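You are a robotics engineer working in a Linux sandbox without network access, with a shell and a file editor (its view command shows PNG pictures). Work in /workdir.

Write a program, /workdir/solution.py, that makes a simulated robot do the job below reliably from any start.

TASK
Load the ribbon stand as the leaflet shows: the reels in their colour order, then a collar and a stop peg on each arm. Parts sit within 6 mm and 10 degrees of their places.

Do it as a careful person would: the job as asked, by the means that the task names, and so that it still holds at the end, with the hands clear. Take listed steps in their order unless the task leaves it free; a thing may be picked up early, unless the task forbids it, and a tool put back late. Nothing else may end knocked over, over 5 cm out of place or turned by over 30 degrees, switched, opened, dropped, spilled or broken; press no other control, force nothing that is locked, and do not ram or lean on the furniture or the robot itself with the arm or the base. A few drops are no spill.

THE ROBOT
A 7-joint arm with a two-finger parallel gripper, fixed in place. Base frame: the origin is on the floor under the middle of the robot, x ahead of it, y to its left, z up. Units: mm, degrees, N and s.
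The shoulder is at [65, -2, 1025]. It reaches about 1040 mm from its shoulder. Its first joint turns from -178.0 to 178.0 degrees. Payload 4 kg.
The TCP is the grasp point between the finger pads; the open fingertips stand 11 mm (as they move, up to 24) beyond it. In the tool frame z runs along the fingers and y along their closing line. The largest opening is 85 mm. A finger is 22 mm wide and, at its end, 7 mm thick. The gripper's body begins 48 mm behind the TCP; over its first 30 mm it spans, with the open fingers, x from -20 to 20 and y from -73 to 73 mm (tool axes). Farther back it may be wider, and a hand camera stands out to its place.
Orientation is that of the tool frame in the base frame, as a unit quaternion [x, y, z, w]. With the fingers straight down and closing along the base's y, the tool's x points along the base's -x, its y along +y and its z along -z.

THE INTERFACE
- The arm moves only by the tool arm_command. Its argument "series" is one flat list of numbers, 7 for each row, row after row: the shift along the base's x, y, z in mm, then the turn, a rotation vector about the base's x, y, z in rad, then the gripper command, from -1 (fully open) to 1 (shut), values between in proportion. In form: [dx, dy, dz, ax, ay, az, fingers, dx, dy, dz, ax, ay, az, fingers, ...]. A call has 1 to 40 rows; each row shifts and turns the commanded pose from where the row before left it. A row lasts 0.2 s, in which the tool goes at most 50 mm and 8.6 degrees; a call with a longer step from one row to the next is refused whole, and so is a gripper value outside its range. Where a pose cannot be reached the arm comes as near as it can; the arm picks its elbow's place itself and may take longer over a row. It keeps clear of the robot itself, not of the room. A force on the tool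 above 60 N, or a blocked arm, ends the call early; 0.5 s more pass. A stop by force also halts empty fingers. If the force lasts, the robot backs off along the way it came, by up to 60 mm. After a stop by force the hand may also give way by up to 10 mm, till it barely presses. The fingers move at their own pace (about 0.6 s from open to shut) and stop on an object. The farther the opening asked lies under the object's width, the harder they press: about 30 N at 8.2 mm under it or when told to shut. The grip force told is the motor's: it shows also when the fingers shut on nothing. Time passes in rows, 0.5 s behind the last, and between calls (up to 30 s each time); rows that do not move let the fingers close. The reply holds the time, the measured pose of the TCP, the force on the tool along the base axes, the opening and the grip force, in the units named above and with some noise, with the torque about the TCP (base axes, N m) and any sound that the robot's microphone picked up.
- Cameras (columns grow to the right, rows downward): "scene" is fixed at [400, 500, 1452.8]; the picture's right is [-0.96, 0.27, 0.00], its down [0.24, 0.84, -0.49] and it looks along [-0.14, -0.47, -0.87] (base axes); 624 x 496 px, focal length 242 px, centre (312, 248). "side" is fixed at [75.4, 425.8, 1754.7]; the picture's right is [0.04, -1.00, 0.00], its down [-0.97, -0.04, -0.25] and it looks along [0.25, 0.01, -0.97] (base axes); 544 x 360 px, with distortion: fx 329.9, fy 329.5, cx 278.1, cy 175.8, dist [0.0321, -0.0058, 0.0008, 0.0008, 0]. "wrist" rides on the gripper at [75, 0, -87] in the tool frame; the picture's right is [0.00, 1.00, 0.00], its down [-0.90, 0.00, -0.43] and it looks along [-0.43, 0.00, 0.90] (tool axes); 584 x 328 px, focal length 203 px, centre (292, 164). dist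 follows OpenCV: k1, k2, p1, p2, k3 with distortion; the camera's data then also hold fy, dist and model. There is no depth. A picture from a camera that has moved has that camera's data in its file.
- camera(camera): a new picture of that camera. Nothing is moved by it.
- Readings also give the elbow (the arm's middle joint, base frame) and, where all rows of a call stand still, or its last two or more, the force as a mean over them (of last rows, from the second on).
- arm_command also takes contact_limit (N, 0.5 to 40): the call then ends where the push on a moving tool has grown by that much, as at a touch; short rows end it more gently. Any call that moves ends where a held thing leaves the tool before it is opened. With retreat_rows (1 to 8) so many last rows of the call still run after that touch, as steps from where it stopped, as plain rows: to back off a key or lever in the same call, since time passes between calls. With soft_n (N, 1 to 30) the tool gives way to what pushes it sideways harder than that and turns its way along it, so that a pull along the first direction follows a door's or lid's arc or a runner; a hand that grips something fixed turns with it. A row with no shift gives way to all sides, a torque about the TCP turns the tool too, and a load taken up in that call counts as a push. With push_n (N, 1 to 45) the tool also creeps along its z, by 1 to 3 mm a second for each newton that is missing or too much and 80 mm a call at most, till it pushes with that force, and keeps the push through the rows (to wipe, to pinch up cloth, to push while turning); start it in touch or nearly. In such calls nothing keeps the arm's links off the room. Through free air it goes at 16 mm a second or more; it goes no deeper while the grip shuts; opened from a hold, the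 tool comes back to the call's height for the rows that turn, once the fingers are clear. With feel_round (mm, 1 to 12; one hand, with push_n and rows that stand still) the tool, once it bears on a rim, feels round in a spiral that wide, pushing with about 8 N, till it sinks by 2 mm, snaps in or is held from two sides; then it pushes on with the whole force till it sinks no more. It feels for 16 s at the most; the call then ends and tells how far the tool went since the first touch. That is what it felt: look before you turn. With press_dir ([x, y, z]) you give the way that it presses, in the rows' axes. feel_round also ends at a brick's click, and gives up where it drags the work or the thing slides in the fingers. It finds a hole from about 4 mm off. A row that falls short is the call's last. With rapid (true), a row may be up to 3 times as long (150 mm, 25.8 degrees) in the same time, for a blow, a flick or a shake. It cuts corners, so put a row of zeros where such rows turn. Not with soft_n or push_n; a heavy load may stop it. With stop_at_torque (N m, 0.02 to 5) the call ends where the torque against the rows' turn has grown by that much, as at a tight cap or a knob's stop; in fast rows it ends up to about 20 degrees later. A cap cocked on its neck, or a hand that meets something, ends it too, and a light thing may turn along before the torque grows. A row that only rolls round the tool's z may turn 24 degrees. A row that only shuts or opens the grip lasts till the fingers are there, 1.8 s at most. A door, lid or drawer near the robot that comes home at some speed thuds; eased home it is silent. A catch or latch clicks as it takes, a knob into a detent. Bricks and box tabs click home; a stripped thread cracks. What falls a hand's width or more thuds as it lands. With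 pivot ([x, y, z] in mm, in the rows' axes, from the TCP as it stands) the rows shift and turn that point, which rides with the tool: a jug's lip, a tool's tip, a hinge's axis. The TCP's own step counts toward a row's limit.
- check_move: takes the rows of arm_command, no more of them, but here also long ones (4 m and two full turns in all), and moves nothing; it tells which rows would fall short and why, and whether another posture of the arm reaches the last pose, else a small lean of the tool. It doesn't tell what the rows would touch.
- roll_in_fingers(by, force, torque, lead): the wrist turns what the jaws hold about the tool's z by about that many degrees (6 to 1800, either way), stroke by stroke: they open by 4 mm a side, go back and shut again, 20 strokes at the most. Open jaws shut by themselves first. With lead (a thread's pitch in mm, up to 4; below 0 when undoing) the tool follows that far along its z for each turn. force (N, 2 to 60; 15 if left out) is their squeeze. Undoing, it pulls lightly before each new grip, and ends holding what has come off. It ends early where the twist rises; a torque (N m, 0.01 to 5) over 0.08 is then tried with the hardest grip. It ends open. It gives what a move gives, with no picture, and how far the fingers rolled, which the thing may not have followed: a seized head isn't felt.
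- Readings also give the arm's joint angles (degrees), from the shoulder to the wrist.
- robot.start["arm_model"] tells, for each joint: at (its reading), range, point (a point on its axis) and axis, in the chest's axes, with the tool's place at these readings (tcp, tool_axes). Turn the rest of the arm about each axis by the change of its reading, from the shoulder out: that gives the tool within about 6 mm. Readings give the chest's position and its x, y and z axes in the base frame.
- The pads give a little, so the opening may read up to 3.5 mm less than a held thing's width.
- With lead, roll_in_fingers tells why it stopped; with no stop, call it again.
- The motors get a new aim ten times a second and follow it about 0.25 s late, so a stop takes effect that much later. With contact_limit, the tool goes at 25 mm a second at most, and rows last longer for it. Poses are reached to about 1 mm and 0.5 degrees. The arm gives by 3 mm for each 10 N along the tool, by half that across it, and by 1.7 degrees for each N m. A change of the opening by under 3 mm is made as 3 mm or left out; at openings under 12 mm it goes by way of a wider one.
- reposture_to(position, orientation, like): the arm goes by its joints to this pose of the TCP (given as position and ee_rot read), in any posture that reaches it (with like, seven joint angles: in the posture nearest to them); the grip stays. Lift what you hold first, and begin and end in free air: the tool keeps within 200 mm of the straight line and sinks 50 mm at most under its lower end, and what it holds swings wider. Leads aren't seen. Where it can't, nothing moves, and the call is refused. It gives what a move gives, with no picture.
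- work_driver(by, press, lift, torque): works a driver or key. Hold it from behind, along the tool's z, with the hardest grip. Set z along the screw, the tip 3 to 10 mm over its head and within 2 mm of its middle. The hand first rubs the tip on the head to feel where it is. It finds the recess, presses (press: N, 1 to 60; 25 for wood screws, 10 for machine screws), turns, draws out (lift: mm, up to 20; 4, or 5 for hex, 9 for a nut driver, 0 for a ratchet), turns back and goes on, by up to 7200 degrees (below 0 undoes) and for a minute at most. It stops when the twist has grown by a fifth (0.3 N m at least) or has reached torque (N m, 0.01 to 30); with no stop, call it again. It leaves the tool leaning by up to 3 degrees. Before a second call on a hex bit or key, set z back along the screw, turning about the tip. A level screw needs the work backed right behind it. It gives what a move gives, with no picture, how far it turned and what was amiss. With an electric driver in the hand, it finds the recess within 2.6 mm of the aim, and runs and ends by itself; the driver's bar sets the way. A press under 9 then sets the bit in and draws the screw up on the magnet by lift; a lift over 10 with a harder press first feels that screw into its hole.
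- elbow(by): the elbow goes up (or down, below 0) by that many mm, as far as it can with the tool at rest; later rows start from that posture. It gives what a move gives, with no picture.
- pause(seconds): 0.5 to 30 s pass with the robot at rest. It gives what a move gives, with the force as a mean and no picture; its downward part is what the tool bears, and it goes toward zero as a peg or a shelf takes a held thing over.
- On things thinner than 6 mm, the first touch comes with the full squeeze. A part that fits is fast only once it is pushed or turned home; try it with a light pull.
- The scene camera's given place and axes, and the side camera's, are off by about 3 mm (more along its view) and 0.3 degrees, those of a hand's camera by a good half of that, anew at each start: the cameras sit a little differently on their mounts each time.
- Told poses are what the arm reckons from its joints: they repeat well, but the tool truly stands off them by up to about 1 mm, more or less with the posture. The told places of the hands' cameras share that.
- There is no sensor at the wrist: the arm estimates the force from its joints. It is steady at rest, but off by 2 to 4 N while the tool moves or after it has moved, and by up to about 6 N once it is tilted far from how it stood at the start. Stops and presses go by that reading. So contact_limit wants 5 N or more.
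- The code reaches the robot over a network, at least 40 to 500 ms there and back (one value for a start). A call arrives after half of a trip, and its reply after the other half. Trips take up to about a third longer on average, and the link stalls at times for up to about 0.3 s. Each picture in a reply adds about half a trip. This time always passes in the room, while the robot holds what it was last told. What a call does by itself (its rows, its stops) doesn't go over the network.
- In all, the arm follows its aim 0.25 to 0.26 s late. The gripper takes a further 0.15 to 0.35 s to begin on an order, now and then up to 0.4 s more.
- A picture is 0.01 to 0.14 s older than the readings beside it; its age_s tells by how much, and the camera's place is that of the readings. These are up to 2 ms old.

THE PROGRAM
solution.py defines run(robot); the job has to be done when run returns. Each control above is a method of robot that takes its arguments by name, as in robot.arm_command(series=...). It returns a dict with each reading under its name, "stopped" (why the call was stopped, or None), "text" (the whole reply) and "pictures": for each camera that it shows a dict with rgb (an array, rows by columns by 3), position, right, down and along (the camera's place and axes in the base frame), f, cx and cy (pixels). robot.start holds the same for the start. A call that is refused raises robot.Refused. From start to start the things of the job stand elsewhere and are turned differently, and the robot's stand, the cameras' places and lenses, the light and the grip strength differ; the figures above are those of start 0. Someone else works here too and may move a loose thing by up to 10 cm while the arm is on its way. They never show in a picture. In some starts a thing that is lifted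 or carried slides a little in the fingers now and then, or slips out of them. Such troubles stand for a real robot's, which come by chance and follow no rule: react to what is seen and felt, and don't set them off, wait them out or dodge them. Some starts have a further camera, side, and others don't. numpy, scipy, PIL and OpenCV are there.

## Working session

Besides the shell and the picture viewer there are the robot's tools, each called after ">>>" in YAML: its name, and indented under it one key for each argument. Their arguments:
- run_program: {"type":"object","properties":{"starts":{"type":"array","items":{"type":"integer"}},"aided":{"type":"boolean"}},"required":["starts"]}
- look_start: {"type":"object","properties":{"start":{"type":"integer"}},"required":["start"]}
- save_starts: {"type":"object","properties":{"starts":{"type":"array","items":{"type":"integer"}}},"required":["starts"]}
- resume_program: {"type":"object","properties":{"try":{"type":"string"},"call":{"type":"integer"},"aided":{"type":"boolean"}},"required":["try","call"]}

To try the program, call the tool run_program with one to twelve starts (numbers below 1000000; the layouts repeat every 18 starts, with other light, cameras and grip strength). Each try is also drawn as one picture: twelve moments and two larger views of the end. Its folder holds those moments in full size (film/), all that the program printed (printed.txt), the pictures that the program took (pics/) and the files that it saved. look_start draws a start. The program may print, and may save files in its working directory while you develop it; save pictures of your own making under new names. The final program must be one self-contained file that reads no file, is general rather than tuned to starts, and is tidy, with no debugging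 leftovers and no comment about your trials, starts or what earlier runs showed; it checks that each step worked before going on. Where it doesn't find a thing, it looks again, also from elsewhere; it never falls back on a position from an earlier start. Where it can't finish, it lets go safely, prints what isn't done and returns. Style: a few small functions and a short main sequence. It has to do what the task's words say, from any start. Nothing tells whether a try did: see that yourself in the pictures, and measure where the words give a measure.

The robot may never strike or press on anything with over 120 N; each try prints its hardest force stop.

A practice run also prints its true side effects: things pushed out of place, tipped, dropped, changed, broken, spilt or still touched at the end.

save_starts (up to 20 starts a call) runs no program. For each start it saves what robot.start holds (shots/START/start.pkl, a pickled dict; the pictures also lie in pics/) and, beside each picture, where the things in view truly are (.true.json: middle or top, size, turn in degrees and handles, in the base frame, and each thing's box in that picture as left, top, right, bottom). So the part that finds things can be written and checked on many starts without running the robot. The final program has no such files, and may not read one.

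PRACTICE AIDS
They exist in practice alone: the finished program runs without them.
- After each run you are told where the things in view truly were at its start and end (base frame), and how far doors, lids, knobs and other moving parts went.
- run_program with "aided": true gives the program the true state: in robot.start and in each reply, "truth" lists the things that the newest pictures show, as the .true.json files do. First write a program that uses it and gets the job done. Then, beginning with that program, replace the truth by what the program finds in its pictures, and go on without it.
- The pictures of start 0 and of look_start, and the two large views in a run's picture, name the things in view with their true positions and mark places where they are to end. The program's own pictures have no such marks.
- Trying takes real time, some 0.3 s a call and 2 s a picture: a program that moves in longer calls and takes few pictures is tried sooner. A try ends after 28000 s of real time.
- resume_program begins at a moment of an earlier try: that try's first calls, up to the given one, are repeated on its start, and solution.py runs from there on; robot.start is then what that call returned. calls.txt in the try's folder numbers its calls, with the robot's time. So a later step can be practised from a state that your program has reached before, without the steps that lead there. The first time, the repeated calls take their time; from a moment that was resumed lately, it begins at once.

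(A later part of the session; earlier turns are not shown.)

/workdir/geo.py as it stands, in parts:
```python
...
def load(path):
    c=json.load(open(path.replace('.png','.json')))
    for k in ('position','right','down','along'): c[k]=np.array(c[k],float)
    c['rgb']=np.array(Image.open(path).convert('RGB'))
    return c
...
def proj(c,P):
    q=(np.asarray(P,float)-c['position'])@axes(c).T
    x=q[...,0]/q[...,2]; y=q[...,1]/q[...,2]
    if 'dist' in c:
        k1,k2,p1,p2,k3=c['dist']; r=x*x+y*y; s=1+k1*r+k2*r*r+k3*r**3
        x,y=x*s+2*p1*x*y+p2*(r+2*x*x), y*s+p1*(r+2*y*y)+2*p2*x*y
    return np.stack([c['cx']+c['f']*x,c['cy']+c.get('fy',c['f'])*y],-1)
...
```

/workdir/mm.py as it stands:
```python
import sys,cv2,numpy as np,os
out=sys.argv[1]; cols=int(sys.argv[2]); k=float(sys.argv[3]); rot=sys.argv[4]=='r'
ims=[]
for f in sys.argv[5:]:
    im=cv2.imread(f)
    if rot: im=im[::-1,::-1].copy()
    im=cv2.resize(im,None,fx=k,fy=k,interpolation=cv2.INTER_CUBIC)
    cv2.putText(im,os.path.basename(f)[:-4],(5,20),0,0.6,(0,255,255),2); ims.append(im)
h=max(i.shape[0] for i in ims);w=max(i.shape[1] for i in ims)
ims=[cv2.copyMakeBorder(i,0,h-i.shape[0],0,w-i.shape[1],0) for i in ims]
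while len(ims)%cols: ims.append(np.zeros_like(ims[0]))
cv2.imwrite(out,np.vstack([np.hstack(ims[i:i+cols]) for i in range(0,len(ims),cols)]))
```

>>> run_program:
  starts: [36,37,38,39,40,41,42,43,44,45,46,47]
  aided: true

```text
start 36: the program ran to its end; ended at 16 s after 8 calls; force stops 0; side effects: none; picture: runs/009_start36/film.png
truly, at the start (base frame, mm): narrow ribbon reel middle [226.0, 499.0, 763.0], turned 130.0 degrees; narrow ribbon reel middle [443.0, 283.0, 763.0], turned 130.0 degrees; narrow ribbon reel middle [267.0, 458.0, 763.0], turned 130.0 degrees; narrow ribbon reel middle [484.0, 242.0, 763.0], turned 130.0 degrees; narrow ribbon reel middle [185.0, 540.0, 763.0], turned 130.0 degrees; narrow ribbon reel middle [402.0, 324.0, 763.0], turned 130.0 degrees; wooden collar middle [144.0, 581.0, 754.0], turned -49.0 degrees; stop peg middle [219.0, 417.0, 737.0], turned 17.0 degrees; wooden collar middle [525.0, 201.0, 754.0], turned -49.0 degrees; stop peg middle [582.0, 234.0, 737.0], turned 8.0 degrees
truly, at the end (base frame, mm): narrow ribbon reel middle [226.0, 499.0, 763.0], turned 130.0 degrees; narrow ribbon reel middle [443.0, 283.0, 763.0], turned 130.0 degrees; narrow ribbon reel middle [267.0, 458.0, 763.0], turned 130.0 degrees; narrow ribbon reel middle [484.0, 242.0, 763.0], turned 130.0 degrees; narrow ribbon reel middle [185.0, 540.0, 763.0], turned 130.0 degrees; narrow ribbon reel middle [402.0, 324.0, 763.0], turned 130.0 degrees; wooden collar middle [144.0, 581.0, 754.0], turned -49.0 degrees; stop peg middle [219.0, 417.0, 737.0], turned 17.0 degrees; wooden collar middle [525.0, 201.0, 754.0], turned -49.0 degrees; stop peg middle [582.0, 234.0, 737.0], turned 8.0 degrees
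(array([68.37562707,  2.61934089,  0.        , 90.95980765, -1.13306058,
       71.46820726,  4.38199444]), np.float64(0.00014096325438117674))
5.7 [ 0.36328903 -0.06346655 -0.05302473] [75.2, 2.4, 7.3, 91.2, -1.7, 71.5, 5.2] None
(array([ 94.76253262,   6.215044  ,   0.        ,  86.98405905,
         5.87921533,  72.96104413, -23.26565919]), np.float64(0.00014096328192181318))
8.3 [-0.70640505 -0.16335941 -0.45302473] [89.5, 6.4, -6.2, 86.9, 6.9, 73.0, -24.7] None
(array([37.78694418, -0.49823957,  0.        , 94.15532133, -1.96082638,
       71.47234149,  7.58965255]), np.float64(0.0001409632274373962))
12.0 [ 0.72405011 -0.0388649  -0.15302473] [57.8, -1.0, 20.0, 94.6, -1.8, 71.6, 7.6] None
(array([ 66.45596948,   2.3849363 ,   0.        ,  91.19858238,
         5.70031554,  72.50140535, -22.51143188]), np.float64(0.00014096328931145763))
15.4 [ 0.0611351  -1.27594989 -0.05302473] [70.4, 2.2, 4.2, 91.4, 5.5, 72.6, -22.3] None

start 37: the program ran to its end; ended at 13 s after 8 calls; force stops 0; side effects: none; picture: runs/009_start37/film.png
truly, at the start (base frame, mm): narrow ribbon reel middle [368.0, 429.0, 763.0], turned 130.0 degrees; narrow ribbon reel middle [584.0, 212.0, 763.0], turned 130.0 degrees; narrow ribbon reel middle [409.0, 387.0, 763.0], turned 130.0 degrees; narrow ribbon reel middle [625.0, 171.0, 763.0], turned 130.0 degrees; narrow ribbon reel middle [327.0, 470.0, 763.0], turned 130.0 degrees; narrow ribbon reel middle [543.0, 253.0, 763.0], turned 130.0 degrees; wooden collar middle [286.0, 511.0, 754.0], turned -49.0 degrees; stop peg middle [479.0, 189.0, 737.0], turned 168.0 degrees; wooden collar middle [666.0, 130.0, 754.0], turned -49.0 degrees; stop peg middle [468.0, 469.0, 737.0], turned 11.0 degrees
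truly, at the end (base frame, mm): narrow ribbon reel middle [368.0, 429.0, 763.0], turned 130.0 degrees; narrow ribbon reel middle [584.0, 212.0, 763.0], turned 130.0 degrees; narrow ribbon reel middle [409.0, 387.0, 763.0], turned 130.0 degrees; narrow ribbon reel middle [625.0, 171.0, 763.0], turned 130.0 degrees; narrow ribbon reel middle [327.0, 470.0, 763.0], turned 130.0 degrees; narrow ribbon reel middle [543.0, 253.0, 763.0], turned 130.0 degrees; wooden collar middle [286.0, 511.0, 754.0], turned -49.0 degrees; stop peg middle [479.0, 189.0, 737.0], turned 168.0 degrees; wooden collar middle [666.0, 130.0, 754.0], turned -49.0 degrees; stop peg middle [468.0, 469.0, 737.0], turned 11.0 degrees
(array([76.46213251,  3.63492043,  0.        , 89.8521914 , -1.02830887,
       71.54876415,  3.97035396]), np.float64(0.0012618599598681612))
5.2 [0.22418819 0.36059642 0.04697527] [84.3, 3.5, 8.5, 89.9, -1.7, 71.7, 4.5] None
(array([102.26200182,   7.26363663,   0.        ,  85.75442836,
         5.82168349,  73.1170399 , -23.04089291]), np.float64(0.0012618583591006427))
7.8 [-0.39998418 -0.11169426 -0.65302473] [89.4, 8.0, -15.4, 85.3, 8.6, 73.4, -25.7] None
(array([37.77199367, -0.51843898,  0.        , 94.15756934, -1.97039872,
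       71.48762074,  7.62273999]), np.float64(0.0013755688121719345))
10.7 [ 1.32405011 -0.9388649   1.24697527] [53.1, -1.1, 15.6, 94.5, -2.2, 71.5, 8.0] None
(array([ 66.45464766,   2.35436027,   0.        ,  91.21492175,
         5.69337577,  72.51025319, -22.4903571 ]), np.float64(0.0013755686766785402))
12.4 [-0.4388649   0.72405011 -0.05302473] [66.4, 2.5, -0.6, 91.1, 6.2, 72.7, -23.1] None

start 38: the program ran to its end; ended at 14 s after 8 calls; force stops 0; side effects: none; picture: runs/009_start38/film.png
truly, at the start (base frame, mm): narrow ribbon reel middle [262.0, 535.0, 763.0], turned 130.0 degrees; narrow ribbon reel middle [478.0, 318.0, 763.0], turned 130.0 degrees; narrow ribbon reel middle [303.0, 494.0, 763.0], turned 130.0 degrees; narrow ribbon reel middle [519.0, 277.0, 763.0], turned 130.0 degrees; narrow ribbon reel middle [221.0, 576.0, 763.0], turned 130.0 degrees; narrow ribbon reel middle [437.0, 359.0, 763.0], turned 130.0 degrees; wooden collar middle [180.0, 617.0, 754.0], turned -49.0 degrees; stop peg middle [467.0, 455.0, 737.0], turned -154.0 degrees; wooden collar middle [560.0, 236.0, 754.0], turned -49.0 degrees; stop peg middle [118.0, 567.0, 737.0], turned -79.0 degrees; waxed holder block middle [688.0, 94.0, 746.0], turned 43.0 degrees; waxed holder block middle [742.0, 40.0, 746.0], turned 45.0 degrees
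truly, at the end (base frame, mm): narrow ribbon reel middle [262.0, 535.0, 763.0], turned 130.0 degrees; narrow ribbon reel middle [478.0, 318.0, 763.0], turned 130.0 degrees; narrow ribbon reel middle [303.0, 494.0, 763.0], turned 130.0 degrees; narrow ribbon reel middle [519.0, 277.0, 763.0], turned 130.0 degrees; narrow ribbon reel middle [221.0, 576.0, 763.0], turned 130.0 degrees; narrow ribbon reel middle [437.0, 359.0, 763.0], turned 130.0 degrees; wooden collar middle [180.0, 617.0, 754.0], turned -49.0 degrees; stop peg middle [467.0, 455.0, 737.0], turned -154.0 degrees; wooden collar middle [560.0, 236.0, 754.0], turned -49.0 degrees; stop peg middle [118.0, 567.0, 737.0], turned -79.0 degrees
(array([ 4.17235568, -1.96974179,  0.        , 95.60379486, -3.35619999,
       71.73868866, 13.05074214]), np.float64(3.3034110970220354e-05))
7.4 [ 0.08122576 -0.25753491  0.14697527] [-5.7, -1.6, -9.5, 95.2, -3.7, 72.0, 13.6] None
(array([ 34.68007166,  -0.74233056,   0.        ,  94.40646165,
         4.84795291,  72.11547294, -19.01379742]), np.float64(3.303411307342685e-05))
10.1 [ 0.94079532 -0.80421308  0.34697527] [8.6, -0.2, -25.7, 93.9, 4.8, 71.8, -18.8] None
(array([37.76768281, -0.51320026,  0.        , 94.18810147, -1.96814243,
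       71.45762868,  7.6139274 ]), np.float64(3.3034100908935216e-05))
12.1 [-0.27594989  0.6611351  -0.25302473] [10.8, 0.2, -27.3, 93.5, -1.4, 71.4, 7.2] None
(array([ 66.45337074,   2.3658247 ,   0.        ,  91.23848366,
         5.69833937,  72.48265313, -22.50743285]), np.float64(3.3034111396545995e-05))
13.8 [-0.7388649   0.02405011  0.34697527] [28.3, 4.5, -41.7, 90.1, 9.9, 73.1, -26.6] None

start 39: the program ran to its end; ended at 16 s after 8 calls; force stops 0; side effects: none; picture: runs/009_start39/film.png
truly, at the start (base frame, mm): narrow ribbon reel middle [262.0, 464.0, 763.0], turned 130.0 degrees; narrow ribbon reel middle [478.0, 247.0, 763.0], turned 130.0 degrees; narrow ribbon reel middle [303.0, 423.0, 763.0], turned 130.0 degrees; narrow ribbon reel middle [519.0, 206.0, 763.0], turned 130.0 degrees; narrow ribbon reel middle [221.0, 505.0, 763.0], turned 130.0 degrees; narrow ribbon reel middle [437.0, 288.0, 763.0], turned 130.0 degrees; wooden collar middle [180.0, 546.0, 754.0], turned -49.0 degrees; stop peg middle [384.0, 241.0, 737.0], turned 80.0 degrees; wooden collar middle [560.0, 165.0, 754.0], turned -49.0 degrees; stop peg middle [342.0, 523.0, 737.0], turned -179.0 degrees
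truly, at the end (base frame, mm): narrow ribbon reel middle [262.0, 464.0, 763.0], turned 130.0 degrees; narrow ribbon reel middle [478.0, 247.0, 763.0], turned 130.0 degrees; narrow ribbon reel middle [303.0, 423.0, 763.0], turned 130.0 degrees; narrow ribbon reel middle [519.0, 206.0, 763.0], turned 130.0 degrees; narrow ribbon reel middle [221.0, 505.0, 763.0], turned 130.0 degrees; narrow ribbon reel middle [437.0, 288.0, 763.0], turned 130.0 degrees; wooden collar middle [180.0, 546.0, 754.0], turned -49.0 degrees; stop peg middle [384.0, 241.0, 737.0], turned 80.0 degrees; wooden collar middle [560.0, 165.0, 754.0], turned -49.0 degrees; stop peg middle [342.0, 523.0, 737.0], turned -179.0 degrees
(array([87.44844074,  5.13990935,  0.        , 88.233544  , -0.9559345 ,
       71.65326553,  3.68351308]), np.float64(0.0003261685278630466))
4.7 [-0.18953704  0.04827141  0.24697527] [94.0, 4.8, 7.2, 88.6, -1.8, 71.4, 4.6] None
(array([112.47487348,   8.71742767,   0.        ,  84.07023812,
         5.6883057 ,  73.29105678, -22.495425  ]), np.float64(0.00032616847968824914))
8.4 [-0.01195579 -0.27339013 -0.25302473] [71.7, 15.2, -54.1, 82.4, 20.5, 76.5, -35.3] None
(array([37.76146496, -0.52240682,  0.        , 94.20324745, -1.97027081,
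       71.44102181,  7.61290199]), np.float64(0.0003226331522370174))
12.8 [0.02405011 1.2611351  0.04697527] [23.4, 0.0, -14.1, 93.7, -2.5, 71.5, 8.0] None
(array([ 66.44534733,   2.35012184,   0.        ,  91.26082592,
         5.69621618,  72.46496331, -22.50773991]), np.float64(0.00032263311123870153))
15.6 [ 0.9611351  -1.07594989 -0.25302473] [39.1, 3.5, -29.0, 90.5, 7.8, 72.8, -24.3] None

start 40: the program ran to its end; ended at 14 s after 8 calls; force stops 0; side effects: none; picture: runs/009_start40/film.png
truly, at the start (base frame, mm): narrow ribbon reel middle [368.0, 429.0, 763.0], turned 130.0 degrees; narrow ribbon reel middle [584.0, 212.0, 763.0], turned 130.0 degrees; narrow ribbon reel middle [409.0, 387.0, 763.0], turned 130.0 degrees; narrow ribbon reel middle [625.0, 171.0, 763.0], turned 130.0 degrees; narrow ribbon reel middle [327.0, 470.0, 763.0], turned 130.0 degrees; narrow ribbon reel middle [543.0, 253.0, 763.0], turned 130.0 degrees; wooden collar middle [286.0, 511.0, 754.0], turned -49.0 degrees; stop peg middle [414.0, 618.0, 737.0], turned -168.0 degrees; wooden collar middle [666.0, 130.0, 754.0], turned -49.0 degrees; stop peg middle [563.0, 95.0, 737.0], turned -80.0 degrees
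truly, at the end (base frame, mm): narrow ribbon reel middle [368.0, 429.0, 763.0], turned 130.0 degrees; narrow ribbon reel middle [584.0, 212.0, 763.0], turned 130.0 degrees; narrow ribbon reel middle [409.0, 387.0, 763.0], turned 130.0 degrees; narrow ribbon reel middle [625.0, 171.0, 763.0], turned 130.0 degrees; narrow ribbon reel middle [327.0, 470.0, 763.0], turned 130.0 degrees; narrow ribbon reel middle [543.0, 253.0, 763.0], turned 130.0 degrees; wooden collar middle [286.0, 511.0, 754.0], turned -49.0 degrees; stop peg middle [414.0, 618.0, 737.0], turned -168.0 degrees; wooden collar middle [666.0, 130.0, 754.0], turned -49.0 degrees; stop peg middle [563.0, 95.0, 737.0], turned -80.0 degrees
(array([72.35205343,  3.1182332 ,  0.        , 90.43458459, -1.07930589,
       71.48843101,  4.16227373]), np.float64(0.0002482113122539431))
5.3 [-0.15719835 -0.00079341  0.14697527] [79.8, 3.0, 7.8, 90.5, -1.4, 71.7, 4.5] None
(array([ 98.44967633,   6.73539577,   0.        ,  86.39290021,
         5.85418862,  73.02106993, -23.17349952]), np.float64(0.00024821124640084236))
7.7 [ 1.19297666  0.11460431 -0.15302473] [93.8, 6.7, -5.4, 86.6, 6.8, 72.7, -24.0] None
(array([37.77293884, -0.49197371,  0.        , 94.15637436, -1.96996434,
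       71.46387091,  7.61207199]), np.float64(0.0002557874781814462))
11.3 [-1.47594989  1.3611351   0.64697527] [60.4, -1.2, 22.1, 94.7, -1.7, 71.6, 7.5] None
(array([ 66.44569868,   2.38300923,   0.        ,  91.20866991,
         5.6932601 ,  72.48967642, -22.49372673]), np.float64(0.00025578753437116575))
13.7 [ 1.1611351  -1.77594989 -0.65302473] [72.4, 2.1, 6.5, 91.7, 5.4, 72.3, -22.3] None

start 41: the program ran to its end; ended at 14 s after 8 calls; force stops 0; side effects: none; picture: runs/009_start41/film.png
truly, at the start (base frame, mm): narrow ribbon reel middle [297.0, 429.0, 763.0], turned 130.0 degrees; narrow ribbon reel middle [513.0, 212.0, 763.0], turned 130.0 degrees; narrow ribbon reel middle [338.0, 387.0, 763.0], turned 130.0 degrees; narrow ribbon reel middle [554.0, 171.0, 763.0], turned 130.0 degrees; narrow ribbon reel middle [256.0, 470.0, 763.0], turned 130.0 degrees; narrow ribbon reel middle [472.0, 253.0, 763.0], turned 130.0 degrees; wooden collar middle [215.0, 511.0, 754.0], turned -49.0 degrees; stop peg middle [256.0, 373.0, 737.0], turned -36.0 degrees; wooden collar middle [595.0, 130.0, 754.0], turned -49.0 degrees; stop peg middle [738.0, 183.0, 737.0], turned 58.0 degrees
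truly, at the end (base frame, mm): narrow ribbon reel middle [297.0, 429.0, 763.0], turned 130.0 degrees; narrow ribbon reel middle [513.0, 212.0, 763.0], turned 130.0 degrees; narrow ribbon reel middle [338.0, 387.0, 763.0], turned 130.0 degrees; narrow ribbon reel middle [554.0, 171.0, 763.0], turned 130.0 degrees; narrow ribbon reel middle [256.0, 470.0, 763.0], turned 130.0 degrees; narrow ribbon reel middle [472.0, 253.0, 763.0], turned 130.0 degrees; wooden collar middle [215.0, 511.0, 754.0], turned -49.0 degrees; stop peg middle [256.0, 373.0, 737.0], turned -36.0 degrees; wooden collar middle [595.0, 130.0, 754.0], turned -49.0 degrees; stop peg middle [738.0, 183.0, 737.0], turned 58.0 degrees
(array([22.61876426, -1.47193687,  0.        , 95.12680448, -2.55302367,
       71.55855002,  9.87234092]), np.float64(2.4166726603880306e-05))
7.4 [0.29281972 0.01760177 0.24697527] [24.6, -1.5, 1.9, 95.1, -2.4, 71.6, 10.0] None
(array([ 52.27939166,   0.76749315,   0.        ,  92.8973018 ,
         5.39902198,  72.30500853, -21.29039081]), np.float64(2.4166730071328857e-05))
9.6 [-0.51264115  0.13456623  0.14697527] [38.3, 1.2, -14.4, 92.4, 5.9, 72.5, -21.9] None
(array([37.81200912, -0.52842441,  0.        , 94.20457635, -1.96079685,
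       71.45101514,  7.5636974 ]), np.float64(2.4166722823792952e-05))
11.2 [ 0.22405011 -0.3388649   0.14697527] [30.4, -0.3, -7.2, 93.9, -2.1, 71.6, 7.8] None
(array([ 66.49339345,   2.36533923,   0.        ,  91.24028049,
         5.70388844,  72.48138044, -22.55282032]), np.float64(2.416672893446048e-05))
13.4 [-0.6388649   0.32405011 -0.55302473] [45.6, 3.3, -22.4, 90.6, 7.4, 72.7, -24.3] None

start 42: the program ran to its end; ended at 15 s after 8 calls; force stops 0; side effects: none; picture: runs/009_start42/film.png
truly, at the start (base frame, mm): narrow ribbon reel middle [191.0, 393.0, 763.0], turned 130.0 degrees; narrow ribbon reel middle [407.0, 177.0, 763.0], turned 130.0 degrees; narrow ribbon reel middle [232.0, 352.0, 763.0], turned 130.0 degrees; narrow ribbon reel middle [448.0, 136.0, 763.0], turned 130.0 degrees; narrow ribbon reel middle [150.0, 434.0, 763.0], turned 130.0 degrees; narrow ribbon reel middle [366.0, 218.0, 763.0], turned 130.0 degrees; wooden collar middle [109.0, 475.0, 754.0], turned -49.0 degrees; stop peg middle [355.0, 290.0, 737.0], turned -32.0 degrees; wooden collar middle [489.0, 95.0, 754.0], turned -49.0 degrees; stop peg middle [304.0, 461.0, 737.0], turned 134.0 degrees
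truly, at the end (base frame, mm): narrow ribbon reel middle [191.0, 393.0, 763.0], turned 130.0 degrees; narrow ribbon reel middle [407.0, 177.0, 763.0], turned 130.0 degrees; narrow ribbon reel middle [232.0, 352.0, 763.0], turned 130.0 degrees; narrow ribbon reel middle [448.0, 136.0, 763.0], turned 130.0 degrees; narrow ribbon reel middle [150.0, 434.0, 763.0], turned 130.0 degrees; narrow ribbon reel middle [366.0, 218.0, 763.0], turned 130.0 degrees; wooden collar middle [109.0, 475.0, 754.0], turned -49.0 degrees; stop peg middle [355.0, 290.0, 737.0], turned -32.0 degrees; wooden collar middle [489.0, 95.0, 754.0], turned -49.0 degrees; stop peg middle [304.0, 461.0, 737.0], turned 134.0 degrees
(array([19.79718922, -1.61198104,  0.        , 95.26337951, -2.68010197,
       71.58228172, 10.37017081]), np.float64(0.00023426857787001154))
7.6 [ 0.28059036  0.21812371 -0.15302473] [22.3, -1.5, 2.3, 95.2, -2.5, 71.7, 10.3] None
(array([ 49.6323505 ,   0.4799498 ,   0.        ,  93.18861932,
         5.32347075,  72.27291056, -20.97878909]), np.float64(0.00023426860437325558))
9.8 [-1.0506038   0.17748151  0.04697527] [36.0, 1.0, -14.1, 92.7, 5.9, 72.6, -21.5] None
(array([37.78218713, -0.55053533,  0.        , 94.22796922, -1.96837985,
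       71.44957349,  7.59360674]), np.float64(0.00021871603615863933))
11.9 [ 0.92405011 -0.7388649   0.04697527] [29.5, -0.6, -7.8, 94.3, -2.4, 71.0, 8.2] None
(array([ 66.48275161,   2.33817042,   0.        ,  91.26881768,
         5.70174171,  72.47891317, -22.54358296]), np.float64(0.00021871607773960022))
14.4 [-0.4388649   0.22405011 -0.15302473] [44.7, 3.3, -23.2, 90.5, 7.3, 72.7, -24.3] None

start 43: the program ran to its end; ended at 13 s after 8 calls; force stops 0; side effects: none; picture: runs/009_start43/film.png
truly, at the start (base frame, mm): narrow ribbon reel middle [368.0, 429.0, 763.0], turned 130.0 degrees; narrow ribbon reel middle [584.0, 212.0, 763.0], turned 130.0 degrees; narrow ribbon reel middle [409.0, 387.0, 763.0], turned 130.0 degrees; narrow ribbon reel middle [625.0, 171.0, 763.0], turned 130.0 degrees; narrow ribbon reel middle [327.0, 470.0, 763.0], turned 130.0 degrees; narrow ribbon reel middle [543.0, 253.0, 763.0], turned 130.0 degrees; wooden collar middle [286.0, 511.0, 754.0], turned -45.0 degrees; stop peg middle [503.0, 173.0, 737.0], turned -92.0 degrees; wooden collar middle [666.0, 130.0, 754.0], turned -49.0 degrees; stop peg middle [280.0, 612.0, 737.0], turned 82.0 degrees
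truly, at the end (base frame, mm): narrow ribbon reel middle [368.0, 429.0, 763.0], turned 130.0 degrees; narrow ribbon reel middle [584.0, 212.0, 763.0], turned 130.0 degrees; narrow ribbon reel middle [409.0, 387.0, 763.0], turned 130.0 degrees; narrow ribbon reel middle [625.0, 171.0, 763.0], turned 130.0 degrees; narrow ribbon reel middle [327.0, 470.0, 763.0], turned 130.0 degrees; narrow ribbon reel middle [543.0, 253.0, 763.0], turned 130.0 degrees; wooden collar middle [286.0, 511.0, 754.0], turned -45.0 degrees; stop peg middle [503.0, 173.0, 737.0], turned -92.0 degrees; wooden collar middle [666.0, 130.0, 754.0], turned -49.0 degrees; stop peg middle [280.0, 612.0, 737.0], turned 82.0 degrees
(array([10.13100781, -1.88079415,  0.        , 95.50314479, -3.0867828 ,
       71.69105019, 11.99836611]), np.float64(8.097225085634818e-05))
7.6 [ 0.57708826 -0.01818345 -0.45302473] [1.2, -1.6, -8.5, 95.3, -3.5, 71.6, 12.7] None
(array([ 40.40647322,  -0.31051886,   0.        ,  93.96390852,
         5.04700453,  72.19012491, -19.81664287]), np.float64(8.097227185999145e-05))
9.6 [-1.10321195  0.54634747  0.54697527] [15.6, 0.4, -25.1, 93.2, 5.4, 72.3, -20.5] None
(array([37.78490079, -0.51735477,  0.        , 94.17675114, -1.96278412,
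       71.46985043,  7.6026874 ]), np.float64(8.108484972524366e-05))
11.3 [ 0.12405011 -0.1388649   0.04697527] [14.1, 0.3, -23.6, 93.3, -1.8, 71.8, 7.9] None
(array([ 66.46486801,   2.36100097,   0.        ,  91.22772124,
         5.70066042,  72.49647046, -22.50993981]), np.float64(8.108485195634785e-05))
13.1 [-0.2388649   0.72405011  0.24697527] [31.2, 4.1, -38.0, 90.2, 8.9, 72.7, -25.5] None

start 44: the program ran to its end; ended at 16 s after 8 calls; force stops 0; side effects: none; picture: runs/009_start44/film.png
truly, at the start (base frame, mm): narrow ribbon reel middle [262.0, 322.0, 763.0], turned 130.0 degrees; narrow ribbon reel middle [478.0, 106.0, 763.0], turned 130.0 degrees; narrow ribbon reel middle [303.0, 281.0, 763.0], turned 130.0 degrees; narrow ribbon reel middle [519.0, 65.0, 763.0], turned 130.0 degrees; narrow ribbon reel middle [221.0, 363.0, 763.0], turned 130.0 degrees; narrow ribbon reel middle [437.0, 147.0, 763.0], turned 130.0 degrees; wooden collar middle [180.0, 404.0, 754.0], turned -49.0 degrees; stop peg middle [382.0, 275.0, 737.0], turned 85.0 degrees; wooden collar middle [560.0, 24.0, 754.0], turned -49.0 degrees; stop peg middle [498.0, -34.0, 737.0], turned -159.0 degrees
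truly, at the end (base frame, mm): narrow ribbon reel middle [262.0, 322.0, 763.0], turned 130.0 degrees; narrow ribbon reel middle [478.0, 106.0, 763.0], turned 130.0 degrees; narrow ribbon reel middle [303.0, 281.0, 763.0], turned 130.0 degrees; narrow ribbon reel middle [519.0, 65.0, 763.0], turned 130.0 degrees; narrow ribbon reel middle [221.0, 363.0, 763.0], turned 130.0 degrees; narrow ribbon reel middle [437.0, 147.0, 763.0], turned 130.0 degrees; wooden collar middle [180.0, 404.0, 754.0], turned -49.0 degrees; stop peg middle [382.0, 275.0, 737.0], turned 85.0 degrees; wooden collar middle [560.0, 24.0, 754.0], turned -49.0 degrees; stop peg middle [498.0, -34.0, 737.0], turned -159.0 degrees
(array([58.90057777,  1.46920453,  0.        , 92.16694196, -1.32533115,
       71.41239731,  5.12339901]), np.float64(0.0003383736514308566))
6.1 [ 0.20436242  0.10978113 -0.15302473] [65.1, 1.5, 6.4, 92.1, -1.4, 71.7, 5.3] None
(array([ 86.01952855,   4.94008042,   0.        ,  88.42691236,
         5.89114829,  72.78335564, -23.3143769 ]), np.float64(0.00033837353333865394))
9.2 [ 0.81824294 -0.52752232 -0.05302473] [78.9, 4.9, -7.6, 88.6, 6.6, 72.4, -23.9] None
(array([37.79061321, -0.52790592,  0.        , 94.18731569, -1.96259189,
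       71.45644384,  7.59529395]), np.float64(0.00033837348269116774))
12.8 [-1.27594989  1.1611351   0.24697527] [52.6, -1.1, 14.3, 94.7, -1.6, 71.3, 7.2] None
(array([ 66.47554356,   2.35479293,   0.        ,  91.23368884,
         5.70292057,  72.48411677, -22.52381789]), np.float64(0.0003383734377280234))
15.8 [ 1.5611351  -1.07594989 -0.25302473] [65.2, 2.3, -1.0, 91.4, 5.6, 72.3, -22.1] None

start 45: the program ran to its end; ended at 12 s after 8 calls; force stops 0; side effects: none; picture: runs/009_start45/film.png
truly, at the start (base frame, mm): narrow ribbon reel middle [297.0, 499.0, 763.0], turned 130.0 degrees; narrow ribbon reel middle [513.0, 283.0, 763.0], turned 130.0 degrees; narrow ribbon reel middle [338.0, 458.0, 763.0], turned 130.0 degrees; narrow ribbon reel middle [554.0, 242.0, 763.0], turned 130.0 degrees; narrow ribbon reel middle [256.0, 540.0, 763.0], turned 130.0 degrees; narrow ribbon reel middle [472.0, 324.0, 763.0], turned 130.0 degrees; wooden collar middle [215.0, 581.0, 754.0], turned -49.0 degrees; stop peg middle [380.0, 568.0, 737.0], turned 108.0 degrees; wooden collar middle [595.0, 201.0, 754.0], turned -49.0 degrees; stop peg middle [197.0, 488.0, 737.0], turned -152.0 degrees
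truly, at the end (base frame, mm): narrow ribbon reel middle [297.0, 499.0, 763.0], turned 130.0 degrees; narrow ribbon reel middle [513.0, 283.0, 763.0], turned 130.0 degrees; narrow ribbon reel middle [338.0, 458.0, 763.0], turned 130.0 degrees; narrow ribbon reel middle [554.0, 242.0, 763.0], turned 130.0 degrees; narrow ribbon reel middle [256.0, 540.0, 763.0], turned 130.0 degrees; narrow ribbon reel middle [472.0, 324.0, 763.0], turned 130.0 degrees; wooden collar middle [215.0, 581.0, 754.0], turned -49.0 degrees; stop peg middle [380.0, 568.0, 737.0], turned 108.0 degrees; wooden collar middle [595.0, 201.0, 754.0], turned -49.0 degrees; stop peg middle [197.0, 488.0, 737.0], turned -152.0 degrees
(array([21.25466022, -1.53219425,  0.        , 95.18390404, -2.60249633,
       71.57794568, 10.08926706]), np.float64(8.673254313862344e-05))
7.2 [ 0.32425383  0.2223911  -0.35302473] [21.4, -1.4, 0.3, 95.0, -2.7, 71.7, 10.5] None
(array([ 50.9976775 ,   0.64062604,   0.        ,  93.02636585,
         5.37297417,  72.29823127, -21.16025618]), np.float64(8.673250689383849e-05))
8.7 [-0.45556597  0.64448152  0.04697527] [35.5, 1.3, -16.1, 92.3, 6.1, 72.7, -22.1] None
(array([37.82636477, -0.52554692,  0.        , 94.20107105, -1.95288234,
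       71.45840249,  7.55564503]), np.float64(8.420168984457632e-05))
9.9 [ 0.32405011 -1.0388649   0.84697527] [27.9, -0.6, -9.0, 94.2, -2.8, 71.2, 8.6] None
(array([ 66.51103934,   2.36927456,   0.        ,  91.23681496,
         5.7117655 ,  72.48912557, -22.56342762]), np.float64(8.420169052669735e-05))
12.3 [ 0.6611351  -0.57594989  0.04697527] [43.3, 3.2, -24.5, 90.7, 7.4, 72.5, -24.1] None

start 46: the program ran to its end; ended at 13 s after 8 calls; force stops 0; side effects: none; picture: runs/009_start46/film.png
truly, at the start (base frame, mm): narrow ribbon reel middle [297.0, 570.0, 763.0], turned 130.0 degrees; narrow ribbon reel middle [513.0, 354.0, 763.0], turned 130.0 degrees; narrow ribbon reel middle [338.0, 529.0, 763.0], turned 130.0 degrees; narrow ribbon reel middle [554.0, 313.0, 763.0], turned 130.0 degrees; narrow ribbon reel middle [256.0, 611.0, 763.0], turned 130.0 degrees; narrow ribbon reel middle [472.0, 395.0, 763.0], turned 130.0 degrees; wooden collar middle [215.0, 652.0, 754.0], turned -49.0 degrees; stop peg middle [509.0, 263.0, 737.0], turned 79.0 degrees; wooden collar middle [595.0, 272.0, 754.0], turned -49.0 degrees; stop peg middle [628.0, 401.0, 737.0], turned 85.0 degrees
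truly, at the end (base frame, mm): narrow ribbon reel middle [297.0, 570.0, 763.0], turned 130.0 degrees; narrow ribbon reel middle [513.0, 354.0, 763.0], turned 130.0 degrees; narrow ribbon reel middle [338.0, 529.0, 763.0], turned 130.0 degrees; narrow ribbon reel middle [554.0, 313.0, 763.0], turned 130.0 degrees; narrow ribbon reel middle [256.0, 611.0, 763.0], turned 130.0 degrees; narrow ribbon reel middle [472.0, 395.0, 763.0], turned 130.0 degrees; wooden collar middle [215.0, 652.0, 754.0], turned -49.0 degrees; stop peg middle [509.0, 263.0, 737.0], turned 79.0 degrees; wooden collar middle [595.0, 272.0, 754.0], turned -49.0 degrees; stop peg middle [628.0, 401.0, 737.0], turned 85.0 degrees
(array([67.9779292 ,  2.54281345,  0.        , 91.03389392, -1.14381115,
       71.46350816,  4.42778345]), np.float64(0.00021576690596702974))
5.5 [ 0.0627687  -0.17775675  0.34697527] [74.5, 2.3, 6.9, 91.3, -1.6, 71.4, 4.8] None
(array([ 94.40762777,   6.12884931,   0.        ,  87.07580613,
         5.88071308,  72.94756764, -23.26596221]), np.float64(0.0002157668697009285))
8.4 [-0.80868312 -0.32684671 -0.75302473] [65.8, 8.2, -33.9, 86.4, 11.8, 73.5, -28.8] None
(array([37.75997067, -0.5223261 ,  0.        , 94.17236439, -1.96759689,
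       71.472367  ,  7.62041411]), np.float64(0.00019372584210941568))
11.2 [ 1.32405011 -0.0388649   0.34697527] [32.5, 0.0, -5.0, 93.5, -2.2, 72.0, 8.2] None
(array([ 66.44388641,   2.35110967,   0.        ,  91.2279507 ,
         5.69810528,  72.49651336, -22.49631877]), np.float64(0.00019372581527932198))
12.9 [-1.3388649   0.52405011 -0.35302473] [47.6, 3.0, -20.3, 90.9, 7.2, 72.4, -24.4] None

start 47: the program ran to its end; ended at 12 s after 8 calls; force stops 0; side effects: none; picture: runs/009_start47/film.png
truly, at the start (base frame, mm): narrow ribbon reel middle [297.0, 358.0, 763.0], turned 130.0 degrees; narrow ribbon reel middle [513.0, 141.0, 763.0], turned 130.0 degrees; narrow ribbon reel middle [338.0, 317.0, 763.0], turned 130.0 degrees; narrow ribbon reel middle [554.0, 100.0, 763.0], turned 130.0 degrees; narrow ribbon reel middle [256.0, 399.0, 763.0], turned 130.0 degrees; narrow ribbon reel middle [472.0, 182.0, 763.0], turned 130.0 degrees; wooden collar middle [215.0, 440.0, 754.0], turned -49.0 degrees; stop peg middle [488.0, 47.0, 737.0], turned -99.0 degrees; wooden collar middle [595.0, 59.0, 754.0], turned -49.0 degrees; stop peg middle [417.0, 341.0, 737.0], turned 22.0 degrees
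truly, at the end (base frame, mm): narrow ribbon reel middle [297.0, 358.0, 763.0], turned 130.0 degrees; narrow ribbon reel middle [513.0, 141.0, 763.0], turned 130.0 degrees; narrow ribbon reel middle [338.0, 317.0, 763.0], turned 130.0 degrees; narrow ribbon reel middle [554.0, 100.0, 763.0], turned 130.0 degrees; narrow ribbon reel middle [256.0, 399.0, 763.0], turned 130.0 degrees; narrow ribbon reel middle [472.0, 182.0, 763.0], turned 130.0 degrees; wooden collar middle [215.0, 440.0, 754.0], turned -49.0 degrees; stop peg middle [488.0, 47.0, 737.0], turned -99.0 degrees; wooden collar middle [595.0, 59.0, 754.0], turned -49.0 degrees; stop peg middle [417.0, 341.0, 737.0], turned 22.0 degrees
(array([52.68962058,  0.81935082,  0.        , 92.84399372, -1.47761886,
       71.40007821,  5.73585679]), np.float64(1.0295790218606271e-05))
6.2 [-0.51461375 -0.30001259 -0.35302473] [58.9, 0.5, 6.2, 93.2, -1.4, 71.3, 6.0] None
(array([ 80.27468779,   4.1576818 ,   0.        ,  89.3037465 ,
         5.87181957,  72.67891907, -23.20459954]), np.float64(1.0295796158743542e-05))
7.9 [-0.43462927  0.32141133  0.54697527] [72.8, 4.5, -8.3, 88.9, 6.8, 72.9, -24.3] None
(array([37.81024221, -0.51482043,  0.        , 94.183471  , -1.95216265,
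       71.44715024,  7.57670415]), np.float64(1.1782398232185187e-05))
10.2 [1.62405011 0.0611351  0.14697527] [49.1, -0.5, 11.4, 94.1, -1.9, 71.7, 7.5] None
(array([ 66.48709189,   2.37014591,   0.        ,  91.22805668,
         5.71169693,  72.47662506, -22.53490787]), np.float64(1.1782396626358604e-05))
11.9 [-1.2388649  -0.27594989 -0.65302473] [62.7, 2.6, -4.2, 91.1, 5.9, 72.7, -23.1] None
```

```bash
cd /workdir; ls runs/009_start36/pics; python3 mm.py v/a.png 3 0.9 n runs/009_start{36,38,39,40,42,43,44,46,47}/pics/006_wrist.png
```

```text
000_scene.json
000_scene.png
000_side.json
000_side.png
000_wrist.json
000_wrist.png
003_wrist.json
003_wrist.png
005_wrist.json
005_wrist.png
008_wrist.json
008_wrist.png
010_wrist.json
010_wrist.png[ WARN:0@0.005] global loadsave.cpp:275 findDecoder imread_('runs/009_start36/pics/006_wrist.png'): can't open/read file: check file path/integrity
Traceback (most recent call last):
  File "/workdir/mm.py", line 7, in <module>
    im=cv2.resize(im,None,fx=k,fy=k,interpolation=cv2.INTER_CUBIC)
cv2.error: OpenCV(4.12.0) /io/opencv/modules/imgproc/src/resize.cpp:4208: error: (-215:Assertion failed) !ssize.empty() in function 'resize'
```

View /workdir/v/a.png

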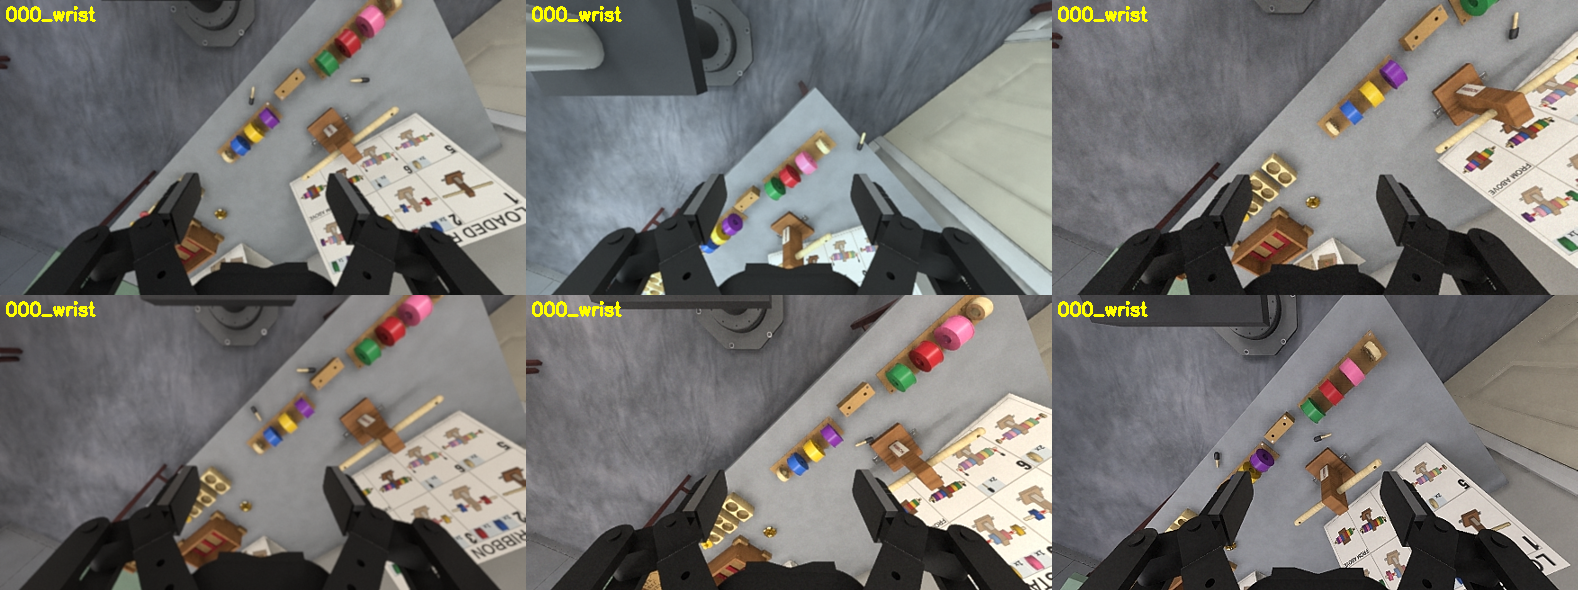

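```bash
cd /workdir; python3 mm.py v/b.png 3 0.9 n runs/009_start{36,38,39,40,42,43,44,46,47}/pics/008_wrist.png && echo ok
```

```text
[ WARN:0@0.016] global loadsave.cpp:275 findDecoder imread_('runs/009_start38/pics/008_wrist.png'): can't open/read file: check file path/integrity
Traceback (most recent call last):
  File "/workdir/mm.py", line 7, in <module>
    im=cv2.resize(im,None,fx=k,fy=k,interpolation=cv2.INTER_CUBIC)
cv2.error: OpenCV(4.12.0) /io/opencv/modules/imgproc/src/resize.cpp:4208: error: (-215:Assertion failed) !ssize.empty() in function 'resize'
```

View /workdir/v/b.png

```text
The path /workdir/v/b.png does not exist. Please provide a valid path.
```

```bash
cd /workdir; F=""; for s in 36 38 39 40 42 43 44 46 47; do F="$F $(ls runs/009_start$s/pics/*wrist.png | sed -n 4p)"; done; python3 mm.py v/b.png 3 0.9 n $F && echo ok
```

```text
ok
```

View /workdir/v/b.png

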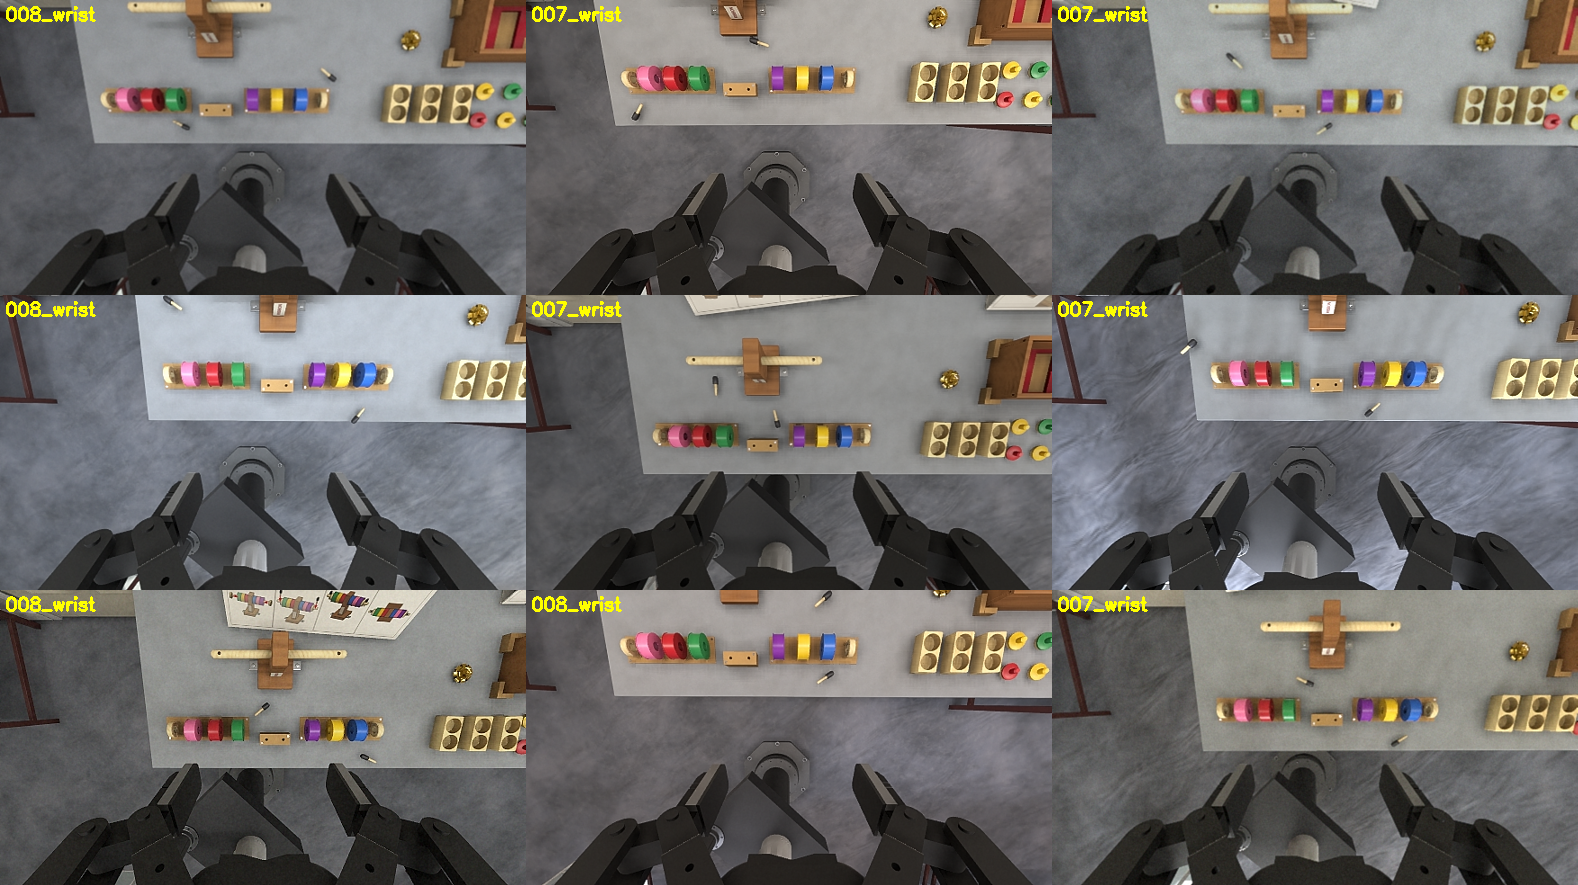

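```bash
cd /workdir; ls runs/009_start36 runs/009_start36/pics | tr '\n' ' '; cat > t5.py <<'E'
from geo import *
import glob
np.set_printoptions(precision=2,suppress=True,linewidth=170)
names=['red','yellow','green','blue','pink','purple']
def truth(s): return json.load(open(f'shots/{s%18}/pics/000_scene.true.json'))['things']
for s in range(36,48):
    T=[t for t in truth(s) if 'reel' in t['name']]
    W=[];
    for f in sorted(glob.glob(f'runs/009_start{s}/pics/*wrist.png')):
        c=load(f); im=c['rgb'].astype(float); L=im.sum(2)
        m=L>np.percentile(L,60)
        w=np.median(im[m]/im[m][:,1:2],0); W.append(w[[0,2]])
    out=[]
    for t in T:
        uv=proj(c,np.array(t['centre'])+[0,0,20]).astype(int)
        p=np.median(im[uv[1]-2:uv[1]+3,uv[0]-1:uv[0]+2].reshape(-1,3),0)/w
        out.append('%3d %3d %3d'%tuple(p))
    print(s,np.array(W).ravel(),int(np.median(im[m][:,1])),' | '.join(out))
E
python3 t5.py
```

```text
runs/009_start36: calls.txt film film.png pics printed.txt solution.py  runs/009_start36/pics: 000_scene.json 000_scene.png 000_side.json 000_side.png 000_wrist.json 000_wrist.png 003_wrist.json 003_wrist.png 005_wrist.json 005_wrist.png 008_wrist.json 008_wrist.png 010_wrist.json 010_wrist.png 36 [1.01 0.98 0.99 1.01 0.99 1.01 0.99 1.01 0.99 1.01] 150 216  84  87 | 258 227  97 |  85 165 103 |  93 135 220 | 258 158 194 | 166 104 192
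37 [0.99 0.99 0.97 1.02 0.97 1.02 0.97 1.03 0.97 1.03] 166 241  80  84 | 263 249  78 |  94 185 113 |  78 137 240 | 263 165 211 | 167  79 198
38 [1.03 0.97 1.03 0.97 1.03 0.97 1.03 0.97 1.03 0.97] 160 226  81  84 | 247 244 125 |  92 178 111 | 110 154 241 | 247 163 202 | 179 113 205
39 [1.   0.97 0.98 0.99 0.98 0.99 0.98 0.99 0.98 0.99] 190 253  98 103 | 260 255 164 | 114 204 134 | 129 175 256 | 259 200 236 | 216 143 244
40 [0.99 1.   0.96 1.05 0.96 1.05 0.96 1.05 0.96 1.05] 163 242  97 101 | 260 245 120 | 126 203 142 | 109 156 236 | 259 173 212 | 175 102 202
41 [0.98 0.98 0.97 0.99 0.97 0.99 0.97 0.99 0.97 0.99] 157 225  76  81 | 245 225 106 |  92 177 111 | 105 145 226 | 252 166 205 | 166  98 192
42 [1.01 0.98 1.   0.99 1.   0.99 1.   0.99 1.   0.99] 149 197  68  71 | 249 217  87 |  75 153  92 |  86 129 214 | 240 134 171 | 152  90 176
43 [0.98 1.02 0.97 1.03 0.97 1.03 0.97 1.03 0.97 1.03] 159 225  67  70 | 262 242  77 |  97 184 115 |  90 136 228 | 262 152 200 | 166  94 192
44 [1.02 0.93 1.   0.97 1.   0.98 1.   0.97 1.   0.97] 145 200  66  71 | 236 212  94 |  85 155 100 |  95 131 210 | 233 138 175 | 151  85 175
45 [0.98 0.95 0.98 0.96 0.98 0.96 0.97 0.97 0.98 0.97] 130 180  55  59 | 226 193  73 |  72 144  88 |  50  79 134 | 227 126 162 | 147  94 169
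46 [1.04 0.97 1.04 0.98 1.04 0.99 1.04 0.98 1.04 0.99] 137 207  57  61 | 246 227 109 |  72 158  90 |  80 128 216 | 245 143 181 | 163 100 186
47 [1.02 0.93 1.01 0.94 1.01 0.94 1.01 0.94 1.01 0.94] 151 217  75  75 | 252 210  79 |  86 166 103 |  90 134 222 | 252 132 175 | 147  84 177
```

```bash
cd /workdir; cat > t6.py <<'E'
from geo import *
import glob,sys
COL={ # hue from, hue to, saturation from, to
 'red':(348,372,.5,1),'yellow':(44,64,.5,1),'green':(105,165,.3,1),'blue':(205,235,.35,1),'pink':(312,348,.18,.7),'purple':(262,305,.3,1),
 'pale':(35,64,.2,.5),'brown':(12,35,.35,1)}
SHOW={'red':(255,0,0),'yellow':(255,255,0),'green':(0,200,0),'blue':(0,0,255),'pink':(255,130,200),'purple':(140,0,200),'pale':(255,255,255),'brown':(120,70,20)}
def classes(rgb,w):
    h,s,v=cv2.split(cv2.cvtColor((rgb/w).astype(np.float32),cv2.COLOR_RGB2HSV))
    out=np.zeros_like(rgb)+40
    for k,(a,b,c,d) in COL.items():
        out[((h-a)%360<b-a)&(s>c)&(s<=d)&(v>45)]=SHOW[k]
    return out
if __name__=='__main__':
  rows=[]
  for s in (39,40,42,44,47):
    f=sorted(glob.glob(f'runs/009_start{s}/pics/*wrist.png'))[4]
    c=load(f); im=c['rgb'].astype(float); L=im.sum(2); m=L>np.percentile(L,60)
    w=np.median(im[m]/im[m][:,1:2],0)
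    rows.append(np.hstack([c['rgb'][:190,130:],classes(c['rgb'],w)[:190,130:]]))
  cv2.imwrite('v/a.png',cv2.resize(np.vstack(rows)[...,::-1],None,fx=1.6,fy=1.6,interpolation=cv2.INTER_NEAREST))
E
python3 t6.py
```

```text
(no output)
```

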